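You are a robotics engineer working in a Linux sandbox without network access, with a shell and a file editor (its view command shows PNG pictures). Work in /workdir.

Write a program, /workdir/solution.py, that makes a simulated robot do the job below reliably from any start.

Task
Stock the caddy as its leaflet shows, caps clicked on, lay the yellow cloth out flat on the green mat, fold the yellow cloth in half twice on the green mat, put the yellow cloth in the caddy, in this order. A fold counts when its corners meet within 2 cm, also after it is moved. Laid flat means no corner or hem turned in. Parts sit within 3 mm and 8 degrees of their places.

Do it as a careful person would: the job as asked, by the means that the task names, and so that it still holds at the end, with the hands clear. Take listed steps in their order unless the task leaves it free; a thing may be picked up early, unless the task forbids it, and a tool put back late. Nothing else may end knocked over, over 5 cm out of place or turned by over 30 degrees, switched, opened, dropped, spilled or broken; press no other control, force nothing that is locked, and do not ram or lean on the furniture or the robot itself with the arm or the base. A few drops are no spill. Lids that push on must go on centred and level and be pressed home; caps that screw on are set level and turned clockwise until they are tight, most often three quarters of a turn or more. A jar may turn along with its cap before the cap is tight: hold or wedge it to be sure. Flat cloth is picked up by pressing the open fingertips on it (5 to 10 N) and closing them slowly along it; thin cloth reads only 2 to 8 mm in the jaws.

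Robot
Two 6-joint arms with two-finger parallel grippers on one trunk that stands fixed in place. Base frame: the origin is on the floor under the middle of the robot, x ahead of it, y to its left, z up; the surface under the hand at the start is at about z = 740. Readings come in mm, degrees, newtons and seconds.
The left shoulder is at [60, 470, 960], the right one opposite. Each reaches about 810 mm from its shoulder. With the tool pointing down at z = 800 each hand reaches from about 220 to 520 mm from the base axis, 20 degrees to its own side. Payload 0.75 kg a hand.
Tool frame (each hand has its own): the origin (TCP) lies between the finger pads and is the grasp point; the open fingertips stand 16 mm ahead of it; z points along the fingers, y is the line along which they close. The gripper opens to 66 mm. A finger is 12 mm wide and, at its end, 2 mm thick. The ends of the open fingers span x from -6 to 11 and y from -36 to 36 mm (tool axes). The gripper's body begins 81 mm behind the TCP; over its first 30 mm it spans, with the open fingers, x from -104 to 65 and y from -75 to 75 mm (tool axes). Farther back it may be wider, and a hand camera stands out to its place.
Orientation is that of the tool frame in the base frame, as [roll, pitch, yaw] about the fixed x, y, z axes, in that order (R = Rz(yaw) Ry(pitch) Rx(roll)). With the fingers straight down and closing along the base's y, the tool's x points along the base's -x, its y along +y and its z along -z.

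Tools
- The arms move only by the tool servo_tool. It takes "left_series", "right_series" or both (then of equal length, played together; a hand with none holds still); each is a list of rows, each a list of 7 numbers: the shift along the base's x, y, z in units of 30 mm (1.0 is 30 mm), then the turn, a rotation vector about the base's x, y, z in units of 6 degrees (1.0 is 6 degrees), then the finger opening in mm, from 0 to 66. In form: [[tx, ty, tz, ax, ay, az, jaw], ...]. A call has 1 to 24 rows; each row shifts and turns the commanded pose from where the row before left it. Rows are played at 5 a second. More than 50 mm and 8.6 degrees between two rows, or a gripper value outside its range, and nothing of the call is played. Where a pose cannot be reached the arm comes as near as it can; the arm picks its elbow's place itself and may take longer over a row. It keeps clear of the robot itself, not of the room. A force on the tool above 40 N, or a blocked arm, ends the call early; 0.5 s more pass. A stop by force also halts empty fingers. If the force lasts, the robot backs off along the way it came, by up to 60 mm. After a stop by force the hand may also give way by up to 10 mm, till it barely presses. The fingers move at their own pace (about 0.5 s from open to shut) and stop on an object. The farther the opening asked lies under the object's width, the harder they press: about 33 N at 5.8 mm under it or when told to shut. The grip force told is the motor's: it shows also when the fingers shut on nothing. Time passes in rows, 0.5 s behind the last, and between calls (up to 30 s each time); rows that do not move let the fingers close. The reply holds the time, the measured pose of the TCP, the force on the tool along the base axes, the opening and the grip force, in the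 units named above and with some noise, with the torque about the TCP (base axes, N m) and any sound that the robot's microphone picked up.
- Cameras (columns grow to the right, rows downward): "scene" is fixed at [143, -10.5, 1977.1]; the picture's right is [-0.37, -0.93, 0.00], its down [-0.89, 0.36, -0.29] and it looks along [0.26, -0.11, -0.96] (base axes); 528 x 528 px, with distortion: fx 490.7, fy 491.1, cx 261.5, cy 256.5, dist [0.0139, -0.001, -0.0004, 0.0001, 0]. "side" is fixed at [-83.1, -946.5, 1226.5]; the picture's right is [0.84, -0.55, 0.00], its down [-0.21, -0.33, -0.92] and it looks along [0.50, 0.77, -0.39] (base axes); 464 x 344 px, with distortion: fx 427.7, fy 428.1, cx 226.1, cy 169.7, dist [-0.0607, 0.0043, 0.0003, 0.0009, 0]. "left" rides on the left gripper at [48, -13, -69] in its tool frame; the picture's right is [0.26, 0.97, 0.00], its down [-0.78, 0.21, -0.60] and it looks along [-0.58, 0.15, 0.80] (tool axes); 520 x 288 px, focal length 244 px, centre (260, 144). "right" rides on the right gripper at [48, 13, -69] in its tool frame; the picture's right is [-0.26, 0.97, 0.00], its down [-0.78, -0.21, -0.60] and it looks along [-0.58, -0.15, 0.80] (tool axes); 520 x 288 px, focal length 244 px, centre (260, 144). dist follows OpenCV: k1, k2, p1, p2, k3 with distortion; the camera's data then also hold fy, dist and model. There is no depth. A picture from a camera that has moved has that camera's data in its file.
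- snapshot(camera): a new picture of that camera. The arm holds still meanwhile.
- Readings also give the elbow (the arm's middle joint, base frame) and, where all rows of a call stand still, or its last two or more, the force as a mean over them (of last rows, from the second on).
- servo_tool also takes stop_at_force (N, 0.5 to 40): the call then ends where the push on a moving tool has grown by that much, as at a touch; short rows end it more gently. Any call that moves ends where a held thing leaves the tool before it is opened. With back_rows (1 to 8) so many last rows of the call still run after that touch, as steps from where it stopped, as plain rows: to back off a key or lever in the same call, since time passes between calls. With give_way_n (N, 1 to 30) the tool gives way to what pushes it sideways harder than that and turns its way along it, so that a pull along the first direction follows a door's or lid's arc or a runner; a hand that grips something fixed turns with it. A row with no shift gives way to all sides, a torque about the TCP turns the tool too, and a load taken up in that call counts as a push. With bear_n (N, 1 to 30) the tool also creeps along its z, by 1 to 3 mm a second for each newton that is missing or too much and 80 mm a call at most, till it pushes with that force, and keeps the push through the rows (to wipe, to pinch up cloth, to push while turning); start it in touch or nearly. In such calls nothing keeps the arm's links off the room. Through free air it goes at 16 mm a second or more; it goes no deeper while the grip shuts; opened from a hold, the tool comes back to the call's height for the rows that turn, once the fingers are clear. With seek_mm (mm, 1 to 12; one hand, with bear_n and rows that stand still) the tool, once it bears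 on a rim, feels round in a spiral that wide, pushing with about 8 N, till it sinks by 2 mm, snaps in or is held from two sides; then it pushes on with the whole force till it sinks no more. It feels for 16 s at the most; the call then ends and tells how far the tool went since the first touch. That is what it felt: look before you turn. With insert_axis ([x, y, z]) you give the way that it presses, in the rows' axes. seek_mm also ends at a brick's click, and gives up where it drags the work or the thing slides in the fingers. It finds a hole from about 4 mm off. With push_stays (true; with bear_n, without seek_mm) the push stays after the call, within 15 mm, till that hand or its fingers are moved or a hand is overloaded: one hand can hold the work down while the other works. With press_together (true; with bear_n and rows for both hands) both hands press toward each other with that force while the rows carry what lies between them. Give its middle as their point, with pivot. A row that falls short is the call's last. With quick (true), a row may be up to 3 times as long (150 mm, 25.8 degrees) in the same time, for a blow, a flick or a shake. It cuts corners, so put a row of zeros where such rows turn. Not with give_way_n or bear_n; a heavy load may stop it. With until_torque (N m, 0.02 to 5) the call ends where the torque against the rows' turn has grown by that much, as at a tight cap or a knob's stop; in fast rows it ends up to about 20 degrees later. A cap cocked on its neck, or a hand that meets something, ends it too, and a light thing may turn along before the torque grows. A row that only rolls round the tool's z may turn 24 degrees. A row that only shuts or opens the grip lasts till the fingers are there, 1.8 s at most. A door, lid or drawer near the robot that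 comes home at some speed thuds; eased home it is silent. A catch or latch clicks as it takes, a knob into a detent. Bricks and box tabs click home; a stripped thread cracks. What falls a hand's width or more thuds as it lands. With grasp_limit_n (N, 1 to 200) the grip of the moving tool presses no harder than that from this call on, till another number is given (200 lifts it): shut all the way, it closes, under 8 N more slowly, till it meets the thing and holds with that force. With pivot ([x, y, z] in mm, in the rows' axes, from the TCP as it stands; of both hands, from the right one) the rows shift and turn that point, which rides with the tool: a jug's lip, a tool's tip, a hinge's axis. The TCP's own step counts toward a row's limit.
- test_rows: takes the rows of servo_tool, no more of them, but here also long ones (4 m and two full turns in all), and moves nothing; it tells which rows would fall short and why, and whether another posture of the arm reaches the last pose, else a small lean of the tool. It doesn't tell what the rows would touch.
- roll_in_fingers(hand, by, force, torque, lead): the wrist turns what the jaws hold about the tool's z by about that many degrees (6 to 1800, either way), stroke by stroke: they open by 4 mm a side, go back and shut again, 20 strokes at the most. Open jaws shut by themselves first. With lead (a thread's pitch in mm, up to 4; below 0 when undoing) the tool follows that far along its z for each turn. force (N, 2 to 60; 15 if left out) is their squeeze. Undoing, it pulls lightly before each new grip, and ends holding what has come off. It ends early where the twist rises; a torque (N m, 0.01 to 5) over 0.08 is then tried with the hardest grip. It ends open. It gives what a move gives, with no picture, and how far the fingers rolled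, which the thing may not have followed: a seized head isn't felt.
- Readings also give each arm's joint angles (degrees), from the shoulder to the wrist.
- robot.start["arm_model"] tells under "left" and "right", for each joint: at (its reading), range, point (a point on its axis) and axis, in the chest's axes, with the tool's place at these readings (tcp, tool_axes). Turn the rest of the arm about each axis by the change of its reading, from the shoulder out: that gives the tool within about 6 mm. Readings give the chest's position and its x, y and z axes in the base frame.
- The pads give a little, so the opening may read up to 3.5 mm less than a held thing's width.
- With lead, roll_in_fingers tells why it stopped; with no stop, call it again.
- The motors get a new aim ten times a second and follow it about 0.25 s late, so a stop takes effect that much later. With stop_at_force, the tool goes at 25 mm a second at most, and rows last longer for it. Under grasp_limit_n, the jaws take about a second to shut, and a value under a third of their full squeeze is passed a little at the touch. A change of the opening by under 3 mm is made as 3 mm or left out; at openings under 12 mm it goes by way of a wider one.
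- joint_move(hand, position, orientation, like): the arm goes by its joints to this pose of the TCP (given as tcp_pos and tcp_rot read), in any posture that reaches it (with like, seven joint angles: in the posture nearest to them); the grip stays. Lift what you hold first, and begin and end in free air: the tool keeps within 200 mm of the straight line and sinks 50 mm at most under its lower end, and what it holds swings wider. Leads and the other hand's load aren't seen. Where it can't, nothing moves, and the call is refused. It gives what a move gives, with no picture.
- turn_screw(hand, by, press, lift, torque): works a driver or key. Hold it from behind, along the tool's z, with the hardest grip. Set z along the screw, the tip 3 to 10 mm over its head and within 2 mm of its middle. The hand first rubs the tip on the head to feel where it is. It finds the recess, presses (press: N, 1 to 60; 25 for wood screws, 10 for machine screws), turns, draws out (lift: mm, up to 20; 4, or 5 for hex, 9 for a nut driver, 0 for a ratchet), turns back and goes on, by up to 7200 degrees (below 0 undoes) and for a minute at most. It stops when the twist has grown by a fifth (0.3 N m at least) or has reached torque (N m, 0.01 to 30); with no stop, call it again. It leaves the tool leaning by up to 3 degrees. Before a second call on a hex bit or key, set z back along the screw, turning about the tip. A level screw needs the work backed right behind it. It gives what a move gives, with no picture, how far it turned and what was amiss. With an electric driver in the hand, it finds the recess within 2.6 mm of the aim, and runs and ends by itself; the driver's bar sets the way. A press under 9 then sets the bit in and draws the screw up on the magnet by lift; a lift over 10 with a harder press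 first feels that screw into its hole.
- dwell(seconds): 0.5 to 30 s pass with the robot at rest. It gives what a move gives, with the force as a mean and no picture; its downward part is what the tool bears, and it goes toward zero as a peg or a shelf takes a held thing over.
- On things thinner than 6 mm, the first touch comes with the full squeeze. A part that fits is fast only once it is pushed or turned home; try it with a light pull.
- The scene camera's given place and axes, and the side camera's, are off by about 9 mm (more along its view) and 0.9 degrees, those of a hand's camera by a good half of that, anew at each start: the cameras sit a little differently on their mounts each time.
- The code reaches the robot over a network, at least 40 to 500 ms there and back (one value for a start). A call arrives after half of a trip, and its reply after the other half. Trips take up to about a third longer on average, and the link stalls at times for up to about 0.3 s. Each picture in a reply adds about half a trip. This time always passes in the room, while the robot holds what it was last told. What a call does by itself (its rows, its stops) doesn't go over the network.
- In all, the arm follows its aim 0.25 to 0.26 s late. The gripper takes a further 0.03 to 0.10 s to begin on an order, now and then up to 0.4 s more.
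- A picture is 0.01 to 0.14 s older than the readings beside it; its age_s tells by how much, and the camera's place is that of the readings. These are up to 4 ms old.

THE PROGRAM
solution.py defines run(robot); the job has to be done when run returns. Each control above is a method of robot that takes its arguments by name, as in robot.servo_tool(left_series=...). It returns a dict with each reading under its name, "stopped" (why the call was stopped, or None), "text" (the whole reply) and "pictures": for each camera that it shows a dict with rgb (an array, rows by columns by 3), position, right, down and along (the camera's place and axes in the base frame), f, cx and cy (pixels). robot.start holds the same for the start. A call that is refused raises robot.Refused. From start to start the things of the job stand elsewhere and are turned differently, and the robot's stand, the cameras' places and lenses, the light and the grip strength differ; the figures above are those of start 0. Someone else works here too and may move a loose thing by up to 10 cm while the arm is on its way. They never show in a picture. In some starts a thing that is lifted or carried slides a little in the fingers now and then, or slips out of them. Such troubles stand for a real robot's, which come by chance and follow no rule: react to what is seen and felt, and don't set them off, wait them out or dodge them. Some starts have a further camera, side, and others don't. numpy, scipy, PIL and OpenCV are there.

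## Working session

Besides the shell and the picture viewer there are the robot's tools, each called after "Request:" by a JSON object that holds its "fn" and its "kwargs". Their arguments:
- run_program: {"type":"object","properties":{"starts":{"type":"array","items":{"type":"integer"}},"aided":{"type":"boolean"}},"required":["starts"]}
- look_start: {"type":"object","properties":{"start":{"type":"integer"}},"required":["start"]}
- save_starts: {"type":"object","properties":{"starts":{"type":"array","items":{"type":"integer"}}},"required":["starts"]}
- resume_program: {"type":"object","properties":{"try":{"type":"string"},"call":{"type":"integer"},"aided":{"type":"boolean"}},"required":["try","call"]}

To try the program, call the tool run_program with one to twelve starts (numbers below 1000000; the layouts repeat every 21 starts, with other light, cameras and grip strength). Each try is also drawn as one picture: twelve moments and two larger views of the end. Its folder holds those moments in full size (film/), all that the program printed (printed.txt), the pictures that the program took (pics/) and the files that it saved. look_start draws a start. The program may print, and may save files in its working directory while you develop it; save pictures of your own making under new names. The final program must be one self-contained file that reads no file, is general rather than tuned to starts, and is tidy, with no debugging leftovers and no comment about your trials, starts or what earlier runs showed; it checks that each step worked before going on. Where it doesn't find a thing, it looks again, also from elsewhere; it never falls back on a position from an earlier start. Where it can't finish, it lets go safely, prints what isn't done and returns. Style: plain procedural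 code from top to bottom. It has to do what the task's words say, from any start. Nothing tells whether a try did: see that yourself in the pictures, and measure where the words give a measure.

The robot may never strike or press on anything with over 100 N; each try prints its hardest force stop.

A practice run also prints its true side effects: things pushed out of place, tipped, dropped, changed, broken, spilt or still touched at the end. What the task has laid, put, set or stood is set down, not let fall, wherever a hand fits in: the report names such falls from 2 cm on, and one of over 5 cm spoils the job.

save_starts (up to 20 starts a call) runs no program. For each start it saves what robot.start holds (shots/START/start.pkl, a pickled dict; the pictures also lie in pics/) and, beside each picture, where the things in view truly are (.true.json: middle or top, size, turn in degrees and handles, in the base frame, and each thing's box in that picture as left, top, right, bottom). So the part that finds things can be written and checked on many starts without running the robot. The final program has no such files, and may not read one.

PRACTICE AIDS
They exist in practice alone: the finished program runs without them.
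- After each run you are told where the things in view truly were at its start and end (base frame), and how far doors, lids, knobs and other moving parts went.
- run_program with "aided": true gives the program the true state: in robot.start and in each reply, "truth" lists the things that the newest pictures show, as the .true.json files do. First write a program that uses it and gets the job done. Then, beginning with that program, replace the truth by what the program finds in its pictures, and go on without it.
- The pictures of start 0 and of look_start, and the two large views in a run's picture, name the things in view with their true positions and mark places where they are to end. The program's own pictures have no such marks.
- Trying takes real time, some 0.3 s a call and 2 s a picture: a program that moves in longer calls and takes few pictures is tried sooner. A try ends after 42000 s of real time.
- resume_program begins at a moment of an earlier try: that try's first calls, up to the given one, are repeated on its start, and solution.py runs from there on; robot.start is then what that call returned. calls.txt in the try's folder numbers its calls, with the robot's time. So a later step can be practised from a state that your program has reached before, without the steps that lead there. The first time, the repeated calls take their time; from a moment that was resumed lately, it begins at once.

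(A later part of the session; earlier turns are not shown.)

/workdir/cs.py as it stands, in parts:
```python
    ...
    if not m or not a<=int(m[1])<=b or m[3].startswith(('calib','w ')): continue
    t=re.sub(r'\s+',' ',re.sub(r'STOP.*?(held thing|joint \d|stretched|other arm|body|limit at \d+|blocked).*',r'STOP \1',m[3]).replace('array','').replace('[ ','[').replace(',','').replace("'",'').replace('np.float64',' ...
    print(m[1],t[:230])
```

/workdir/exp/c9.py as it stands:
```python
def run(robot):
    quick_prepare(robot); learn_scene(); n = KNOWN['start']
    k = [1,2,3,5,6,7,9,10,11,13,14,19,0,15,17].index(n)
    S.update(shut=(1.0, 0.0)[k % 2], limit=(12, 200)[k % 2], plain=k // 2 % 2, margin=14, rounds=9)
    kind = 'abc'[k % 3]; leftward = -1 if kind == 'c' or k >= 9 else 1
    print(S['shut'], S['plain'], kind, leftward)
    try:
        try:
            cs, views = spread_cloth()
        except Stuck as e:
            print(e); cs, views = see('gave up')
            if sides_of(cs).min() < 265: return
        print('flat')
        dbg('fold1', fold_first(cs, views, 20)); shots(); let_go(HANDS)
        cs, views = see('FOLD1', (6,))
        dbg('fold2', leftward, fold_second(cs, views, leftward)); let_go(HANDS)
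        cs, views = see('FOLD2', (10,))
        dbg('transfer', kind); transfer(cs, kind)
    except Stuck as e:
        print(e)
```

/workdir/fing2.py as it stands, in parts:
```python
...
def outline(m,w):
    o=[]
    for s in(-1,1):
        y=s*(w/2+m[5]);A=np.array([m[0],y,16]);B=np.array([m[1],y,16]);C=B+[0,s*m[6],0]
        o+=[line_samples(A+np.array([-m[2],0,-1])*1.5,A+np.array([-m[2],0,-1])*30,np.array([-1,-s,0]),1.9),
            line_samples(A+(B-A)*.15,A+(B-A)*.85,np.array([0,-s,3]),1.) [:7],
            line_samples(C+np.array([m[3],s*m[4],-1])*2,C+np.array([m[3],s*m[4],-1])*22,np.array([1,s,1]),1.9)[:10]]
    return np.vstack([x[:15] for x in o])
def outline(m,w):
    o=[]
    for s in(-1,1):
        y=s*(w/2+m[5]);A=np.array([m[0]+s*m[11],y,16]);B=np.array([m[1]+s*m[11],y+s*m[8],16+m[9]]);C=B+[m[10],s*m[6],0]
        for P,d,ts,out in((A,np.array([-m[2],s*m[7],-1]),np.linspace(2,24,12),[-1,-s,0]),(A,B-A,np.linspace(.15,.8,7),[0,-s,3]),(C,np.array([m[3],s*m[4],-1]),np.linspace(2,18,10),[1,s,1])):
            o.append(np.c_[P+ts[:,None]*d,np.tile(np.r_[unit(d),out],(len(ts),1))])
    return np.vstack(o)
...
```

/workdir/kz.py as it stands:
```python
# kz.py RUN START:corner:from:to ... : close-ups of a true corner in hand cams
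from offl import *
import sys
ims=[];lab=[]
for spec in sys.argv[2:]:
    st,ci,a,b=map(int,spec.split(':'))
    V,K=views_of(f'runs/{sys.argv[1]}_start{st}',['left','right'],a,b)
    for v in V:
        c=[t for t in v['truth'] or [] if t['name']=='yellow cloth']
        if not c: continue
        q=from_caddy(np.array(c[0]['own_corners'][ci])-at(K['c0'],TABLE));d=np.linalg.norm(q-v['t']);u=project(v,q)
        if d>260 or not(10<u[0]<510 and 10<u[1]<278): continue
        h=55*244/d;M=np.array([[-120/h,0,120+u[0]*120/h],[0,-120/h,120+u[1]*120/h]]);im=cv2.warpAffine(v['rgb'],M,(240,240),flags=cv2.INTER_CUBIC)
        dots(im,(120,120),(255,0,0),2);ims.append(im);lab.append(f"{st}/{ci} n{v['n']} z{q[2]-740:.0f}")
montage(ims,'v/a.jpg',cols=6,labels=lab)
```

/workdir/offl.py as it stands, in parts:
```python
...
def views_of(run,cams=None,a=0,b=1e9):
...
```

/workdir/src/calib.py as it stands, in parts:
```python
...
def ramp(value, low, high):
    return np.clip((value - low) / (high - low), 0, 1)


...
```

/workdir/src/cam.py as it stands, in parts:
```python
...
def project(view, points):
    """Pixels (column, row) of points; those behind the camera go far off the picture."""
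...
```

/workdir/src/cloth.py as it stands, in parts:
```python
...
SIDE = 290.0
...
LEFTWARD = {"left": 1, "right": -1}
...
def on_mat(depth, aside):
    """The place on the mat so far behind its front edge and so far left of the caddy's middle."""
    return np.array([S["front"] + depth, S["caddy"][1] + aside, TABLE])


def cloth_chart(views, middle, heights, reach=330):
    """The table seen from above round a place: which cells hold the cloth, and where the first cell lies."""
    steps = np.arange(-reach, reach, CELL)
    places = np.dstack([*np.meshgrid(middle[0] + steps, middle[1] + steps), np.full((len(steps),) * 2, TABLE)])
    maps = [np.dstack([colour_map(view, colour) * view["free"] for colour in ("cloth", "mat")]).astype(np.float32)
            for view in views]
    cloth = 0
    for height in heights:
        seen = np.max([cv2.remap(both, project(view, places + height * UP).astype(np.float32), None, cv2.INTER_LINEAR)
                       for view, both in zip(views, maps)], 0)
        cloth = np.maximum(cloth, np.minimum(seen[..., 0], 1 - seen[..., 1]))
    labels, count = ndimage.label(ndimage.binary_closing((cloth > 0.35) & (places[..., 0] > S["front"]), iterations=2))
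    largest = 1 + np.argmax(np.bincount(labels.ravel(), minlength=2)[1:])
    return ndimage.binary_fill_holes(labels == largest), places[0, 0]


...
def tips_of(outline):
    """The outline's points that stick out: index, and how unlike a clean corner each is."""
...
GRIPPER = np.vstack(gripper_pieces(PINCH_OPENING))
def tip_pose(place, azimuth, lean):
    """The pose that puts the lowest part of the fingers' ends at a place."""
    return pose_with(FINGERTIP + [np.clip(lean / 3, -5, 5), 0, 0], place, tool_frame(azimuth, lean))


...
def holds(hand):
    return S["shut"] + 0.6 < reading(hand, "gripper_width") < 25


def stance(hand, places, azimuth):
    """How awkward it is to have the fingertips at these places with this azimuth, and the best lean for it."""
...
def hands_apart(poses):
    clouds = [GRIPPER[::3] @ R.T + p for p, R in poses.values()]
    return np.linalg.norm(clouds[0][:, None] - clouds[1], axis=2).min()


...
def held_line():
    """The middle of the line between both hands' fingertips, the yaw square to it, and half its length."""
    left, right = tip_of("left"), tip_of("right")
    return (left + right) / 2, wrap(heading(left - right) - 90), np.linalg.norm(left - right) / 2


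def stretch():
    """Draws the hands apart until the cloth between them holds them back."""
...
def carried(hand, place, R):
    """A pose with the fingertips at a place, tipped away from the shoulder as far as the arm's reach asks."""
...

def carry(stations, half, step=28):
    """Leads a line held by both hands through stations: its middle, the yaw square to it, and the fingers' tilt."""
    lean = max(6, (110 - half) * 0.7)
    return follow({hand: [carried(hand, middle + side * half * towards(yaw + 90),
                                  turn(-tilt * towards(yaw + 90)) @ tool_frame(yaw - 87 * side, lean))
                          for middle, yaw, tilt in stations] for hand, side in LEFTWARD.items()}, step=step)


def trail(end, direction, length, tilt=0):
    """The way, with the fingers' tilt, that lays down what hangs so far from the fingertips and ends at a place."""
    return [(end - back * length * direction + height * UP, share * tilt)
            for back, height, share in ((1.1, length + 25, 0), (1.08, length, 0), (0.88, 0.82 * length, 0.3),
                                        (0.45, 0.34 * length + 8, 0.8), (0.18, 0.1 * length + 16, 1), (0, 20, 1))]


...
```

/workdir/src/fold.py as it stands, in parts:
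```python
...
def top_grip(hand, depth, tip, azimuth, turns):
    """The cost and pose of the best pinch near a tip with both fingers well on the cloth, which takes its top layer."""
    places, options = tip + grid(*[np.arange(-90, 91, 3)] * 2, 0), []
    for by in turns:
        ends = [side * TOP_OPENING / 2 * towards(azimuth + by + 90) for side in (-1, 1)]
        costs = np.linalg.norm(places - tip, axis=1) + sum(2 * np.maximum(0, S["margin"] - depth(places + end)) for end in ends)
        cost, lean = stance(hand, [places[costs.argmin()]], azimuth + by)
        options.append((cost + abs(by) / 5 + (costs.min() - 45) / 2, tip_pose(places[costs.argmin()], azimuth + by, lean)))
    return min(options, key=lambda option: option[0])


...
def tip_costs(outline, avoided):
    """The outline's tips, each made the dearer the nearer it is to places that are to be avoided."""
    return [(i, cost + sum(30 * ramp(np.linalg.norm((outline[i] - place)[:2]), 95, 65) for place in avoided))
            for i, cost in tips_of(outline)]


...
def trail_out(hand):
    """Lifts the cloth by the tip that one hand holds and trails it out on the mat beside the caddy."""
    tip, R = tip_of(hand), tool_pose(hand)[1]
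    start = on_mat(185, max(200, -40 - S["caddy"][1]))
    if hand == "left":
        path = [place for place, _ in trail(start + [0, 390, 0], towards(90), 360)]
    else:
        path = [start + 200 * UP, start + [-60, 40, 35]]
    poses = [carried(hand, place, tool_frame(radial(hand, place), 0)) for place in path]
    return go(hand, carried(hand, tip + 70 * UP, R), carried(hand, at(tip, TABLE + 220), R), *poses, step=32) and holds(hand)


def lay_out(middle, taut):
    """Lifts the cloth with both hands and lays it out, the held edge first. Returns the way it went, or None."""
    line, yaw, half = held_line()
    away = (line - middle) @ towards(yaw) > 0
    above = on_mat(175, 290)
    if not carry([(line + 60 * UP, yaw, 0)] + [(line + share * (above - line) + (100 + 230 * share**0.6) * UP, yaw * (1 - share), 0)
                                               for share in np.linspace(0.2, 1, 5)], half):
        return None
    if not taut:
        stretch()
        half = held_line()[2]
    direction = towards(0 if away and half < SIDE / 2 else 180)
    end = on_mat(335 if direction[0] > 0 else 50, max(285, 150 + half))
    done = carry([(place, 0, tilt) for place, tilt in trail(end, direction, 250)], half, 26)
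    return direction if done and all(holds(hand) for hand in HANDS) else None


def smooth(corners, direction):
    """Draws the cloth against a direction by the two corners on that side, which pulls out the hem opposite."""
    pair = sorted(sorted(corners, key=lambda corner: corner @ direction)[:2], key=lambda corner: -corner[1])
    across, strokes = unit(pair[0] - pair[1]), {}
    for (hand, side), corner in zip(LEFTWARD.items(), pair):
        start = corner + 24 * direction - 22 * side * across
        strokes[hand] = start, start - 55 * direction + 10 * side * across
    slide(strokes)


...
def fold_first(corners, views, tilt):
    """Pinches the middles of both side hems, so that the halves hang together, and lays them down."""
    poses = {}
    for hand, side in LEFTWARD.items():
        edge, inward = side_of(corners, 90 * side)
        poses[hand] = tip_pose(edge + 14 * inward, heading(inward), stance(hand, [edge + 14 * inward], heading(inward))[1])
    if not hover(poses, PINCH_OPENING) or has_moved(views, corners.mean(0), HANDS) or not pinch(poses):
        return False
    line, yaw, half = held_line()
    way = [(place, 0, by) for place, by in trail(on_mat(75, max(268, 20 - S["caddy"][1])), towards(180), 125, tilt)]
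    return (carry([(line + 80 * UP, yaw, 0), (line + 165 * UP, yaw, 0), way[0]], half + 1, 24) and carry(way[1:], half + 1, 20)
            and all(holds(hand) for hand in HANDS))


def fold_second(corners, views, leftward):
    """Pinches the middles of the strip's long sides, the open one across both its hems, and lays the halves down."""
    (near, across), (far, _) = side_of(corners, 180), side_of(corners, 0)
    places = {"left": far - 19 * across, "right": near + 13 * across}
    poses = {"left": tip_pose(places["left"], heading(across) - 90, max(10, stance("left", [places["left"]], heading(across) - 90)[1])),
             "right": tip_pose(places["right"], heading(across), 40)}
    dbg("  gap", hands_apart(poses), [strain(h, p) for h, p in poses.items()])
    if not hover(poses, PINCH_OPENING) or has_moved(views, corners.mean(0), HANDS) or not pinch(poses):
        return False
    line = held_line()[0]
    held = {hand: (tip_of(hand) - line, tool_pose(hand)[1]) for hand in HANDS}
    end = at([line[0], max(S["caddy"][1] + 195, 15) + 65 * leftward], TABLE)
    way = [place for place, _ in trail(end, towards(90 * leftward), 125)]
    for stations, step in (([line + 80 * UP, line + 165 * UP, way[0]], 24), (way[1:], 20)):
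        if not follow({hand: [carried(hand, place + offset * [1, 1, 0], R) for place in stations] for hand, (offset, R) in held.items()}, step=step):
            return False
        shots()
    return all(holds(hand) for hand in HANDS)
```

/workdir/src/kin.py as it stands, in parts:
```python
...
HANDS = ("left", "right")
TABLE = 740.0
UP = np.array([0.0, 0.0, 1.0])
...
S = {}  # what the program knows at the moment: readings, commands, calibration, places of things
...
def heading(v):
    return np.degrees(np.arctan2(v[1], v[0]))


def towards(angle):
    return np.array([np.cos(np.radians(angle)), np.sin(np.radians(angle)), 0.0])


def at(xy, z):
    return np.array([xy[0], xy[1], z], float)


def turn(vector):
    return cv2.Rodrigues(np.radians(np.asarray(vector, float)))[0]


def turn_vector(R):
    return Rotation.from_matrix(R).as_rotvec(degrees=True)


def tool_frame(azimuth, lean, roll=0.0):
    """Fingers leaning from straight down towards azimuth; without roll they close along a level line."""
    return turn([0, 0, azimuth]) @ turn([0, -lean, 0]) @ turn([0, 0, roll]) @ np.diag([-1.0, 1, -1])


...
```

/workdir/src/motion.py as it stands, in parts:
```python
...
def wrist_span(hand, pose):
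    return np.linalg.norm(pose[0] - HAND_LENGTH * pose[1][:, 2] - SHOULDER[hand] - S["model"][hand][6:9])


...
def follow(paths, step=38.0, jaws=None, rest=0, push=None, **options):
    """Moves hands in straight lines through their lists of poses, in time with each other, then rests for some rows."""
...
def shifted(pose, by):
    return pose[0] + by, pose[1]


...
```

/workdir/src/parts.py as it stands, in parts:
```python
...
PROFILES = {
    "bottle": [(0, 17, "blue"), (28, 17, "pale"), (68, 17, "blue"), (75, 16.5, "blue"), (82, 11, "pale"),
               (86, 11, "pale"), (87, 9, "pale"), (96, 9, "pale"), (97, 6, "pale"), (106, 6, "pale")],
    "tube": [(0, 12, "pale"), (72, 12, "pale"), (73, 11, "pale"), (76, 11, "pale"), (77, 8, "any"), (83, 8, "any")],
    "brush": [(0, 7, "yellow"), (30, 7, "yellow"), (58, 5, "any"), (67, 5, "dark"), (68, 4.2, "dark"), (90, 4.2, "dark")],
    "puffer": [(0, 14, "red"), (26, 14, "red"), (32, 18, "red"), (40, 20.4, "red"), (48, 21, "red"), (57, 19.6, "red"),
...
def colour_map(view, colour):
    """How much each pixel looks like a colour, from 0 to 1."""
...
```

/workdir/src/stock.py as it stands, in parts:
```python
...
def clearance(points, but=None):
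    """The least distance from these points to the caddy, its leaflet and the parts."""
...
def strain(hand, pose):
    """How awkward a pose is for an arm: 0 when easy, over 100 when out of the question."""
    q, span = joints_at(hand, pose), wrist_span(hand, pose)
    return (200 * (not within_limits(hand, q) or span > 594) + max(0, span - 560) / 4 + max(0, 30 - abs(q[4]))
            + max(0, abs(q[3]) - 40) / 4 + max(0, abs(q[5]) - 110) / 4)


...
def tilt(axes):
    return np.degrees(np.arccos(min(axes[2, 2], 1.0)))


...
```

View /workdir/v/a.jpg

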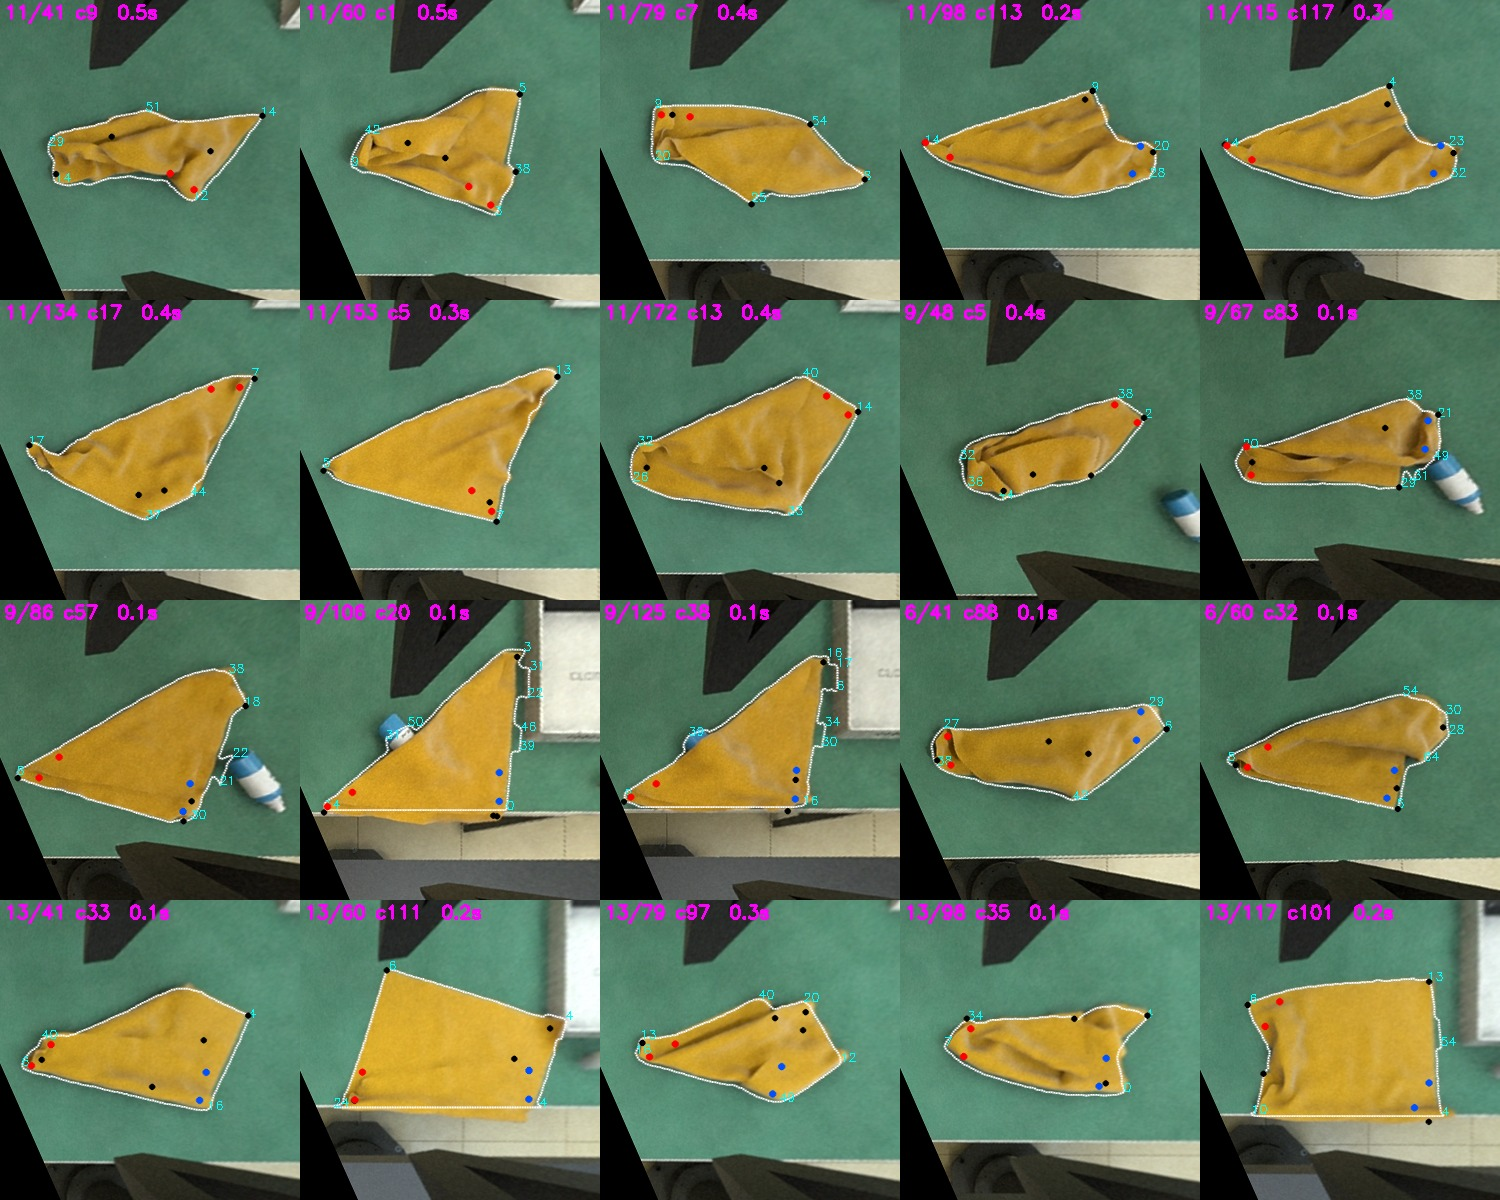

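```bash
cd /workdir && python3 - <<'EOF'
c=open('src/cloth.py').read()
a=c.index('    maps = [np.dstack([colour_map');b=c.index('    labels, count = ndimage.label(ndimage.binary_closing((cloth')
c=c[:a]+'''    maps = [np.dstack([(1 + colour_map(view, colour)) * view["free"] for colour in ("cloth", "mat")]).astype(np.float32)
            for view in views]
    cloth = 0
    for height in heights:
        seen = np.sort([cv2.remap(both, project(view, places + height * UP).astype(np.float32), None, cv2.INTER_LINEAR) - 1
                        for view, both in zip(views, maps)], 0)[-2:]
        agreed = np.where(seen[0, ..., 0] < -0.01, seen[-1, ..., 0], seen[0, ..., 0])
        cloth = np.maximum(cloth, np.minimum(agreed, 1 - seen[-1, ..., 1]))
'''+c[b:]
c=c.replace('''    """The table seen from above round a place: which cells hold the cloth, and where the first cell lies."""''','''    """The table seen from above round a place: which cells hold the cloth, and where the first cell lies.

    A cell holds it if, at one of the heights, two views show cloth there, as far as two reach it, and none the mat."""''')
a=c.index('def carry(');b=c.index('def trail(')
c=c[:a]+'''def line_poses(middle, yaw, half, tilt=0):
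    """Poses for both hands at the ends of a line: its middle, the yaw square to it, half its length, the fingers' tilt."""
    lean = max(6, (110 - half) * 0.7)
    return {hand: carried(hand, middle + side * half * towards(yaw + 90),
                          turn(-tilt * towards(yaw + 90)) @ tool_frame(yaw - 87 * side, lean)) for hand, side in LEFTWARD.items()}


def carry(stations, step=28):
    """Leads both hands through stations, each of which has a pose for either."""
    return follow({hand: [station[hand] for station in stations] for hand in HANDS}, step=step)


'''+c[b:]
open('src/cloth.py','w').write(c)

f=open('src/fold.py').read()
f=f.replace('sum(2 * np.maximum(0, S["margin"]','sum(4 * np.maximum(0, S["margin"]').replace("(costs.min() - 45) / 2","(costs.min() - 45) / 3")
f=f.replace('''    return [(i, cost + sum(30 * ramp(np.linalg.norm((outline[i] - place)[:2]), 95, 65) for place in avoided))
            for i, cost in tips_of(outline)]''','''    return [(i, cost + sum(30 * ramp(np.linalg.norm((outline[i] - place)[:2]), 95, 65) for place in avoided)
             + 25 * (outline[i, 0] < S["front"] + 6)) for i, cost in tips_of(outline)]''')
f=f.replace('''    start = on_mat(185, max(200, -40 - S["caddy"][1]))
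    if hand == "left":
        path = [place for place, _ in trail(start + [0, 390, 0], towards(90), 360)]
    else:
        path = [start + 200 * UP, start + [-60, 40, 35]]''','''    start = on_mat(125, max(165, -80 - S["caddy"][1]))
    if hand == "left":
        path = [place for place, _ in trail(start + 363 * towards(72), towards(72), 330)]
    else:
        path = [start + [60, 30, 220], start + [30, 90, 35]]''')
a=f.index('def lay_out(');b=f.index('def smooth(')
f=f[:a]+'''def laying_way(direction, half):
    """The stations that lay the cloth out along a direction, as far to the left as the stocked caddy asks."""
    for aside in range(int(max(285, 150 + half)), 400, 8):
        way = [line_poses(place, 0, half) for place, _ in trail(on_mat(195 + 145 * direction[0], aside), direction, 250)]
        if min(clearance(GRIPPER @ R.T + p) for p, R in (station["right"] for station in way)) > 12:
            break
    return way


def lay_out(middle, taut):
    """Lifts the cloth with both hands and lays it out, the held edge first. Returns the way it went, or None."""
    line, yaw, half = held_line()
    away = (line - middle) @ towards(yaw) > 0
    shift = on_mat(175, 285) - line
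    if not carry([line_poses(line + 60 * UP, yaw, half)]
                 + [line_poses(line + share * shift + (100 + 230 * share**0.6) * UP, yaw * (1 - share), half)
                    for share in np.linspace(0.2, 1, 5)]):
        return None
    if not taut:
        stretch()
        half = held_line()[2]
    direction = towards(0 if away and half < SIDE / 2 else 180)
    return direction if carry(laying_way(direction, half), 26) and all(holds(hand) for hand in HANDS) else None


'''+f[b:]
f=f.replace('''    way = [(place, 0, by) for place, by in trail(on_mat(75, max(268, 20 - S["caddy"][1])), towards(180), 125, tilt)]
    return (carry([(line + 80 * UP, yaw, 0), (line + 165 * UP, yaw, 0), way[0]], half + 1, 24) and carry(way[1:], half + 1, 20)
            and all(holds(hand) for hand in HANDS))''','''    way = [line_poses(place, 0, half + 1, by) for place, by in trail(on_mat(75, max(268, 20 - S["caddy"][1])), towards(180), 125, tilt)]
    return (carry([line_poses(line + height * UP, yaw, half + 1) for height in (80, 165)] + way[:1], 24) and carry(way[1:], 20)
            and all(holds(hand) for hand in HANDS))''')
open('src/fold.py','w').write(f)
e=open('exp/c9.py').read().replace("margin=14","margin=12, seated=list(PROFILES)");open('exp/c9.py','w').write(e)
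EOF
cat > t22.py <<'EOF'
from offl import *
V,K=views_of('runs/021_start2',['scene'],0,20);S['seated']=list(PROFILES)
for h in HANDS: S['model'][h]=np.zeros(15)
for cx,cy in((500,-260),(500,-310),(500,-160),(550,-260)):
    S['caddy']=np.array([cx,cy,0.]);S['front']=cx-243;S['leaflet']=cx+158;print(cx,cy)
    for d in(0,180):
      for half in (115,128):
        w=laying_way(towards(d),half);print('  lay',d,half,(w[-1]['right'][0]+w[-1]['left'][0])[1]/2-cy,[(round(np.degrees(np.arccos(-s['right'][1][2,2]))),round(strain('right',s['right'])),round(clearance(GRIPPER@s['right'][1].T+s['right'][0]))) for s in w[::5]],max(strain('left',s['left']) for s in w).round())
    near=on_mat(68,max(268,20-cy));far=near+[147,0,0];across=towards(0)
    places={"left": far - 19 * across, "right": near + 13 * across}
    poses = {"left": tip_pose(places["left"], -90, max(10, stance("left", [places["left"]], - 90)[1])),"right": tip_pose(places["right"], 0, 40)}
    print('  fold2',hands_apart(poses).round(),[strain(h,p).round() for h,p in poses.items()],[strain(h,shifted(p,110*UP)).round() for h,p in poses.items()])
    line=(near+far)/2
    for lw in(1,-1):
        end = at([line[0], max(cy + 195, 15) + 65 * lw], TABLE)
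        st=[{h:carried(h,pl+places[h]-line,poses[h][1]) for h in HANDS} for pl,_ in trail(end,towards(90*lw),125)]
        print('   ',lw,[(hands_apart(s).round(),[(round(np.linalg.norm(turn_vector(s[h][1]@poses[h][1].T))),round(strain(h,s[h]))) for h in HANDS]) for s in st[::5]])
EOF
python3 t22.py | sed 's/np.float64//g'; python3 pol.py 021 9:80:130 13:55:62 3:35:130
```

```text
500 -260
  lay 0 115 292.0419959702697 [(6, 0, 234), (26, 3, 17)] 3.0
  lay 0 128 299.8954271935006 [(6, 0, 233), (24, 4, 14)] 4.0
  lay 180 115 285.0 [(36, 3, 136), (6, 0, 43)] 4.0
  lay 180 128 285.0 [(34, 3, 136), (6, 0, 34)] 4.0
  fold2 46.0 [(1.0), (3.0)] [(3.0), (1.0)]
    1 [((30.0), [(16, 4), (0, 2)]), ((47.0), [(0, 0), (0, 3)])]
    -1 [((48.0), [(0, 0), (2, 5)]), ((39.0), [(10, 4), (0, 6)])]
500 -310
  lay 0 115 285.75386052768886 [(6, 0, 232), (16, 4, 16)] 4.0
  lay 0 128 293.38500247558454 [(6, 0, 231), (16, 3, 13)] 4.0
  lay 180 115 285.0 [(28, 4, 135), (6, 0, 43)] 3.0
  lay 180 128 285.0 [(28, 3, 135), (6, 0, 34)] 3.0
  fold2 46.0 [(1.0), (3.0)] [(3.0), (1.0)]
    1 [((30.0), [(16, 4), (0, 2)]), ((47.0), [(0, 0), (0, 3)])]
    -1 [((48.0), [(0, 0), (2, 5)]), ((39.0), [(10, 4), (0, 6)])]
500 -160
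  lay 0 115 343.62787129297317 [(26, 3, 240), (63, 237, 19)] 0.0
  lay 0 128 351.65410023378024 [(24, 4, 241), (63, 243, 14)] 0.0
  lay 180 115 285.0 [(52, 3, 139), (6, 0, 43)] 4.0
  lay 180 128 285.0 [(50, 3, 138), (6, 0, 34)] 4.0
  fold2 47.0 [(0.0), (210.0)] [(0.0), (210.0)]
    1 [((30.0), [(16, 3), (0, 2)]), ((51.0), [(0, 0), (4, 6)])]
    -1 [((55.0), [(0, 0), (10, 5)]), ((35.0), [(10, 4), (0, 5)])]
550 -260
  lay 0 115 284.22897057732587 [(6, 0, 232), (36, 4, 17)] 4.0
  lay 0 128 284.37807300196124 [(6, 0, 229), (34, 4, 14)] 4.0
  lay 180 115 285.0 [(46, 4, 139), (6, 0, 43)] 4.0
  lay 180 128 285.0 [(44, 4, 139), (6, 0, 34)] 4.0
  fold2 48.0 [(0.0), (3.0)] [(0.0), (1.0)]
    1 [((36.0), [(12, 3), (0, 2)]), ((54.0), [(0, 1), (4, 5)])]
    -1 [((56.0), [(0, 0), (8, 5)]), ((43.0), [(8, 4), (0, 5)])]
```

View /workdir/v/a.jpg

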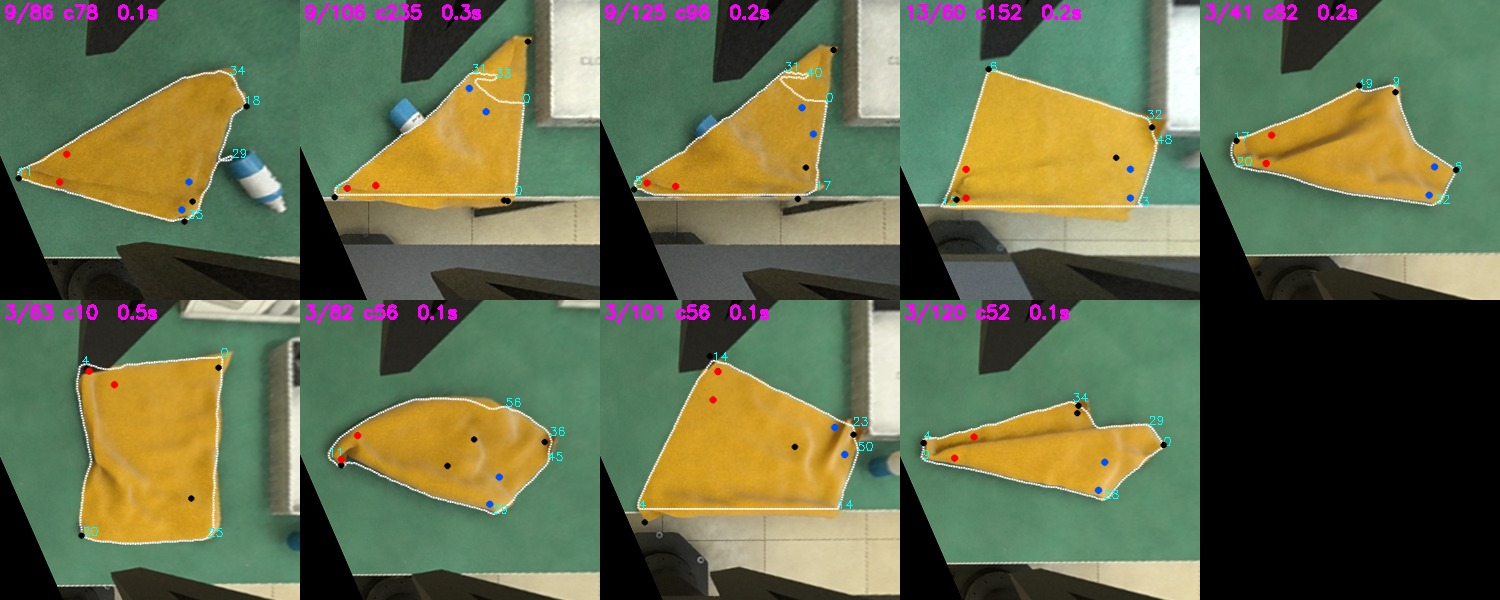

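```bash
cd /workdir && python3 - <<'EOF'
c=open('src/cloth.py').read()
c=c.replace('''        agreed = np.where(seen[0, ..., 0] < -0.01, seen[-1, ..., 0], seen[0, ..., 0])
''','''        agreed = seen[-1 if height == heights[0] else 0, ..., 0]
''').replace("A cell holds it if, at one of the heights, two views show cloth there, as far as two reach it, and none the mat.","A cell holds it if, at one of the heights, no view shows the mat there and one shows cloth; two must higher up.")
open('src/cloth.py','w').write(c)
f=open('src/fold.py').read()
a=f.index('def laying_way(');b=f.index('def lay_out(')
f=f[:a]+'''def laying_way(direction, half):
    """The stations that lay the cloth out along a direction, within reach and clear of the stocked caddy, or None."""
    for travel in (145, 130, 115, 100):
        for aside in int(max(281, 146 + half)) + np.arange(0, 40, 8):
            way = [line_poses(place, 0, half) for place, _ in trail(on_mat(195 + travel * direction[0], aside), direction, 250)]
            p, R = way[-1]["right"]
            if R[2, 2] < -0.75 and clearance(GRIPPER @ R.T + p) > 11:
                return way
    return None


'''+f[b:]
f=f.replace('''    direction = towards(0 if away and half < SIDE / 2 else 180)
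    return direction if carry(laying_way(direction, half), 26) and all(holds(hand) for hand in HANDS) else None''','''    direction = towards(0 if away and half < SIDE / 2 and laying_way(towards(0), half) else 180)
    way = laying_way(direction, half)
    return direction if way and carry(way, 26) and all(holds(hand) for hand in HANDS) else None''')
f=f.replace('''             "right": tip_pose(places["right"], heading(across), 40)}''','''             "right": min((tip_pose(places["right"], heading(across) + by, 40) for by in (0, 6, 12, 18, 24)),
                          key=lambda pose: max(wrist_span("right", pose), 585))}''')
open('src/fold.py','w').write(f)
EOF
sed -i 's/w=laying_way(towards(d),half);/w=laying_way(towards(d),half)\n        if w: /; s/(w\[-1\]\[.right.\]\[0\]+w\[-1\]\[.left.\]\[0\])\[1\]\/2-cy/((w[-1]["right"][0]+w[-1]["left"][0])\/2-[cx-243,cy,0]).round()/' t22.py; python3 t22.py | sed 's/np.float64//g' | grep -E "^5|lay 0"; python3 pol.py 021 9:80:130 && ./b.sh exp/tab.py exp/cl.py exp/tr.py exp/c9.py
```

```text
500 -260
  lay 0 115 [336. 288. 776.] [(6, 0, 233), (24, 4, 14)] 4.0
  lay 0 128 [337. 296. 776.] [(6, 0, 232), (24, 3, 11)] 3.0
500 -310
  lay 0 115 [336. 282. 776.] [(6, 0, 231), (16, 4, 14)] 4.0
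  lay 0 128 [337. 297. 776.] [(6, 0, 232), (16, 4, 16)] 4.0
500 -160
  lay 0 115 [322. 278. 776.] [(10, 3, 243), (38, 4, 11)] 1.0
  lay 0 128 [322. 286. 776.] [(8, 4, 243), (38, 3, 11)] 0.0
550 -260
  lay 0 115 [333. 280. 775.] [(6, 0, 231), (36, 4, 16)] 4.0
  lay 0 128 [334. 280. 775.] [(6, 0, 228), (34, 4, 14)] 4.0
undefined _STATE in restore
```

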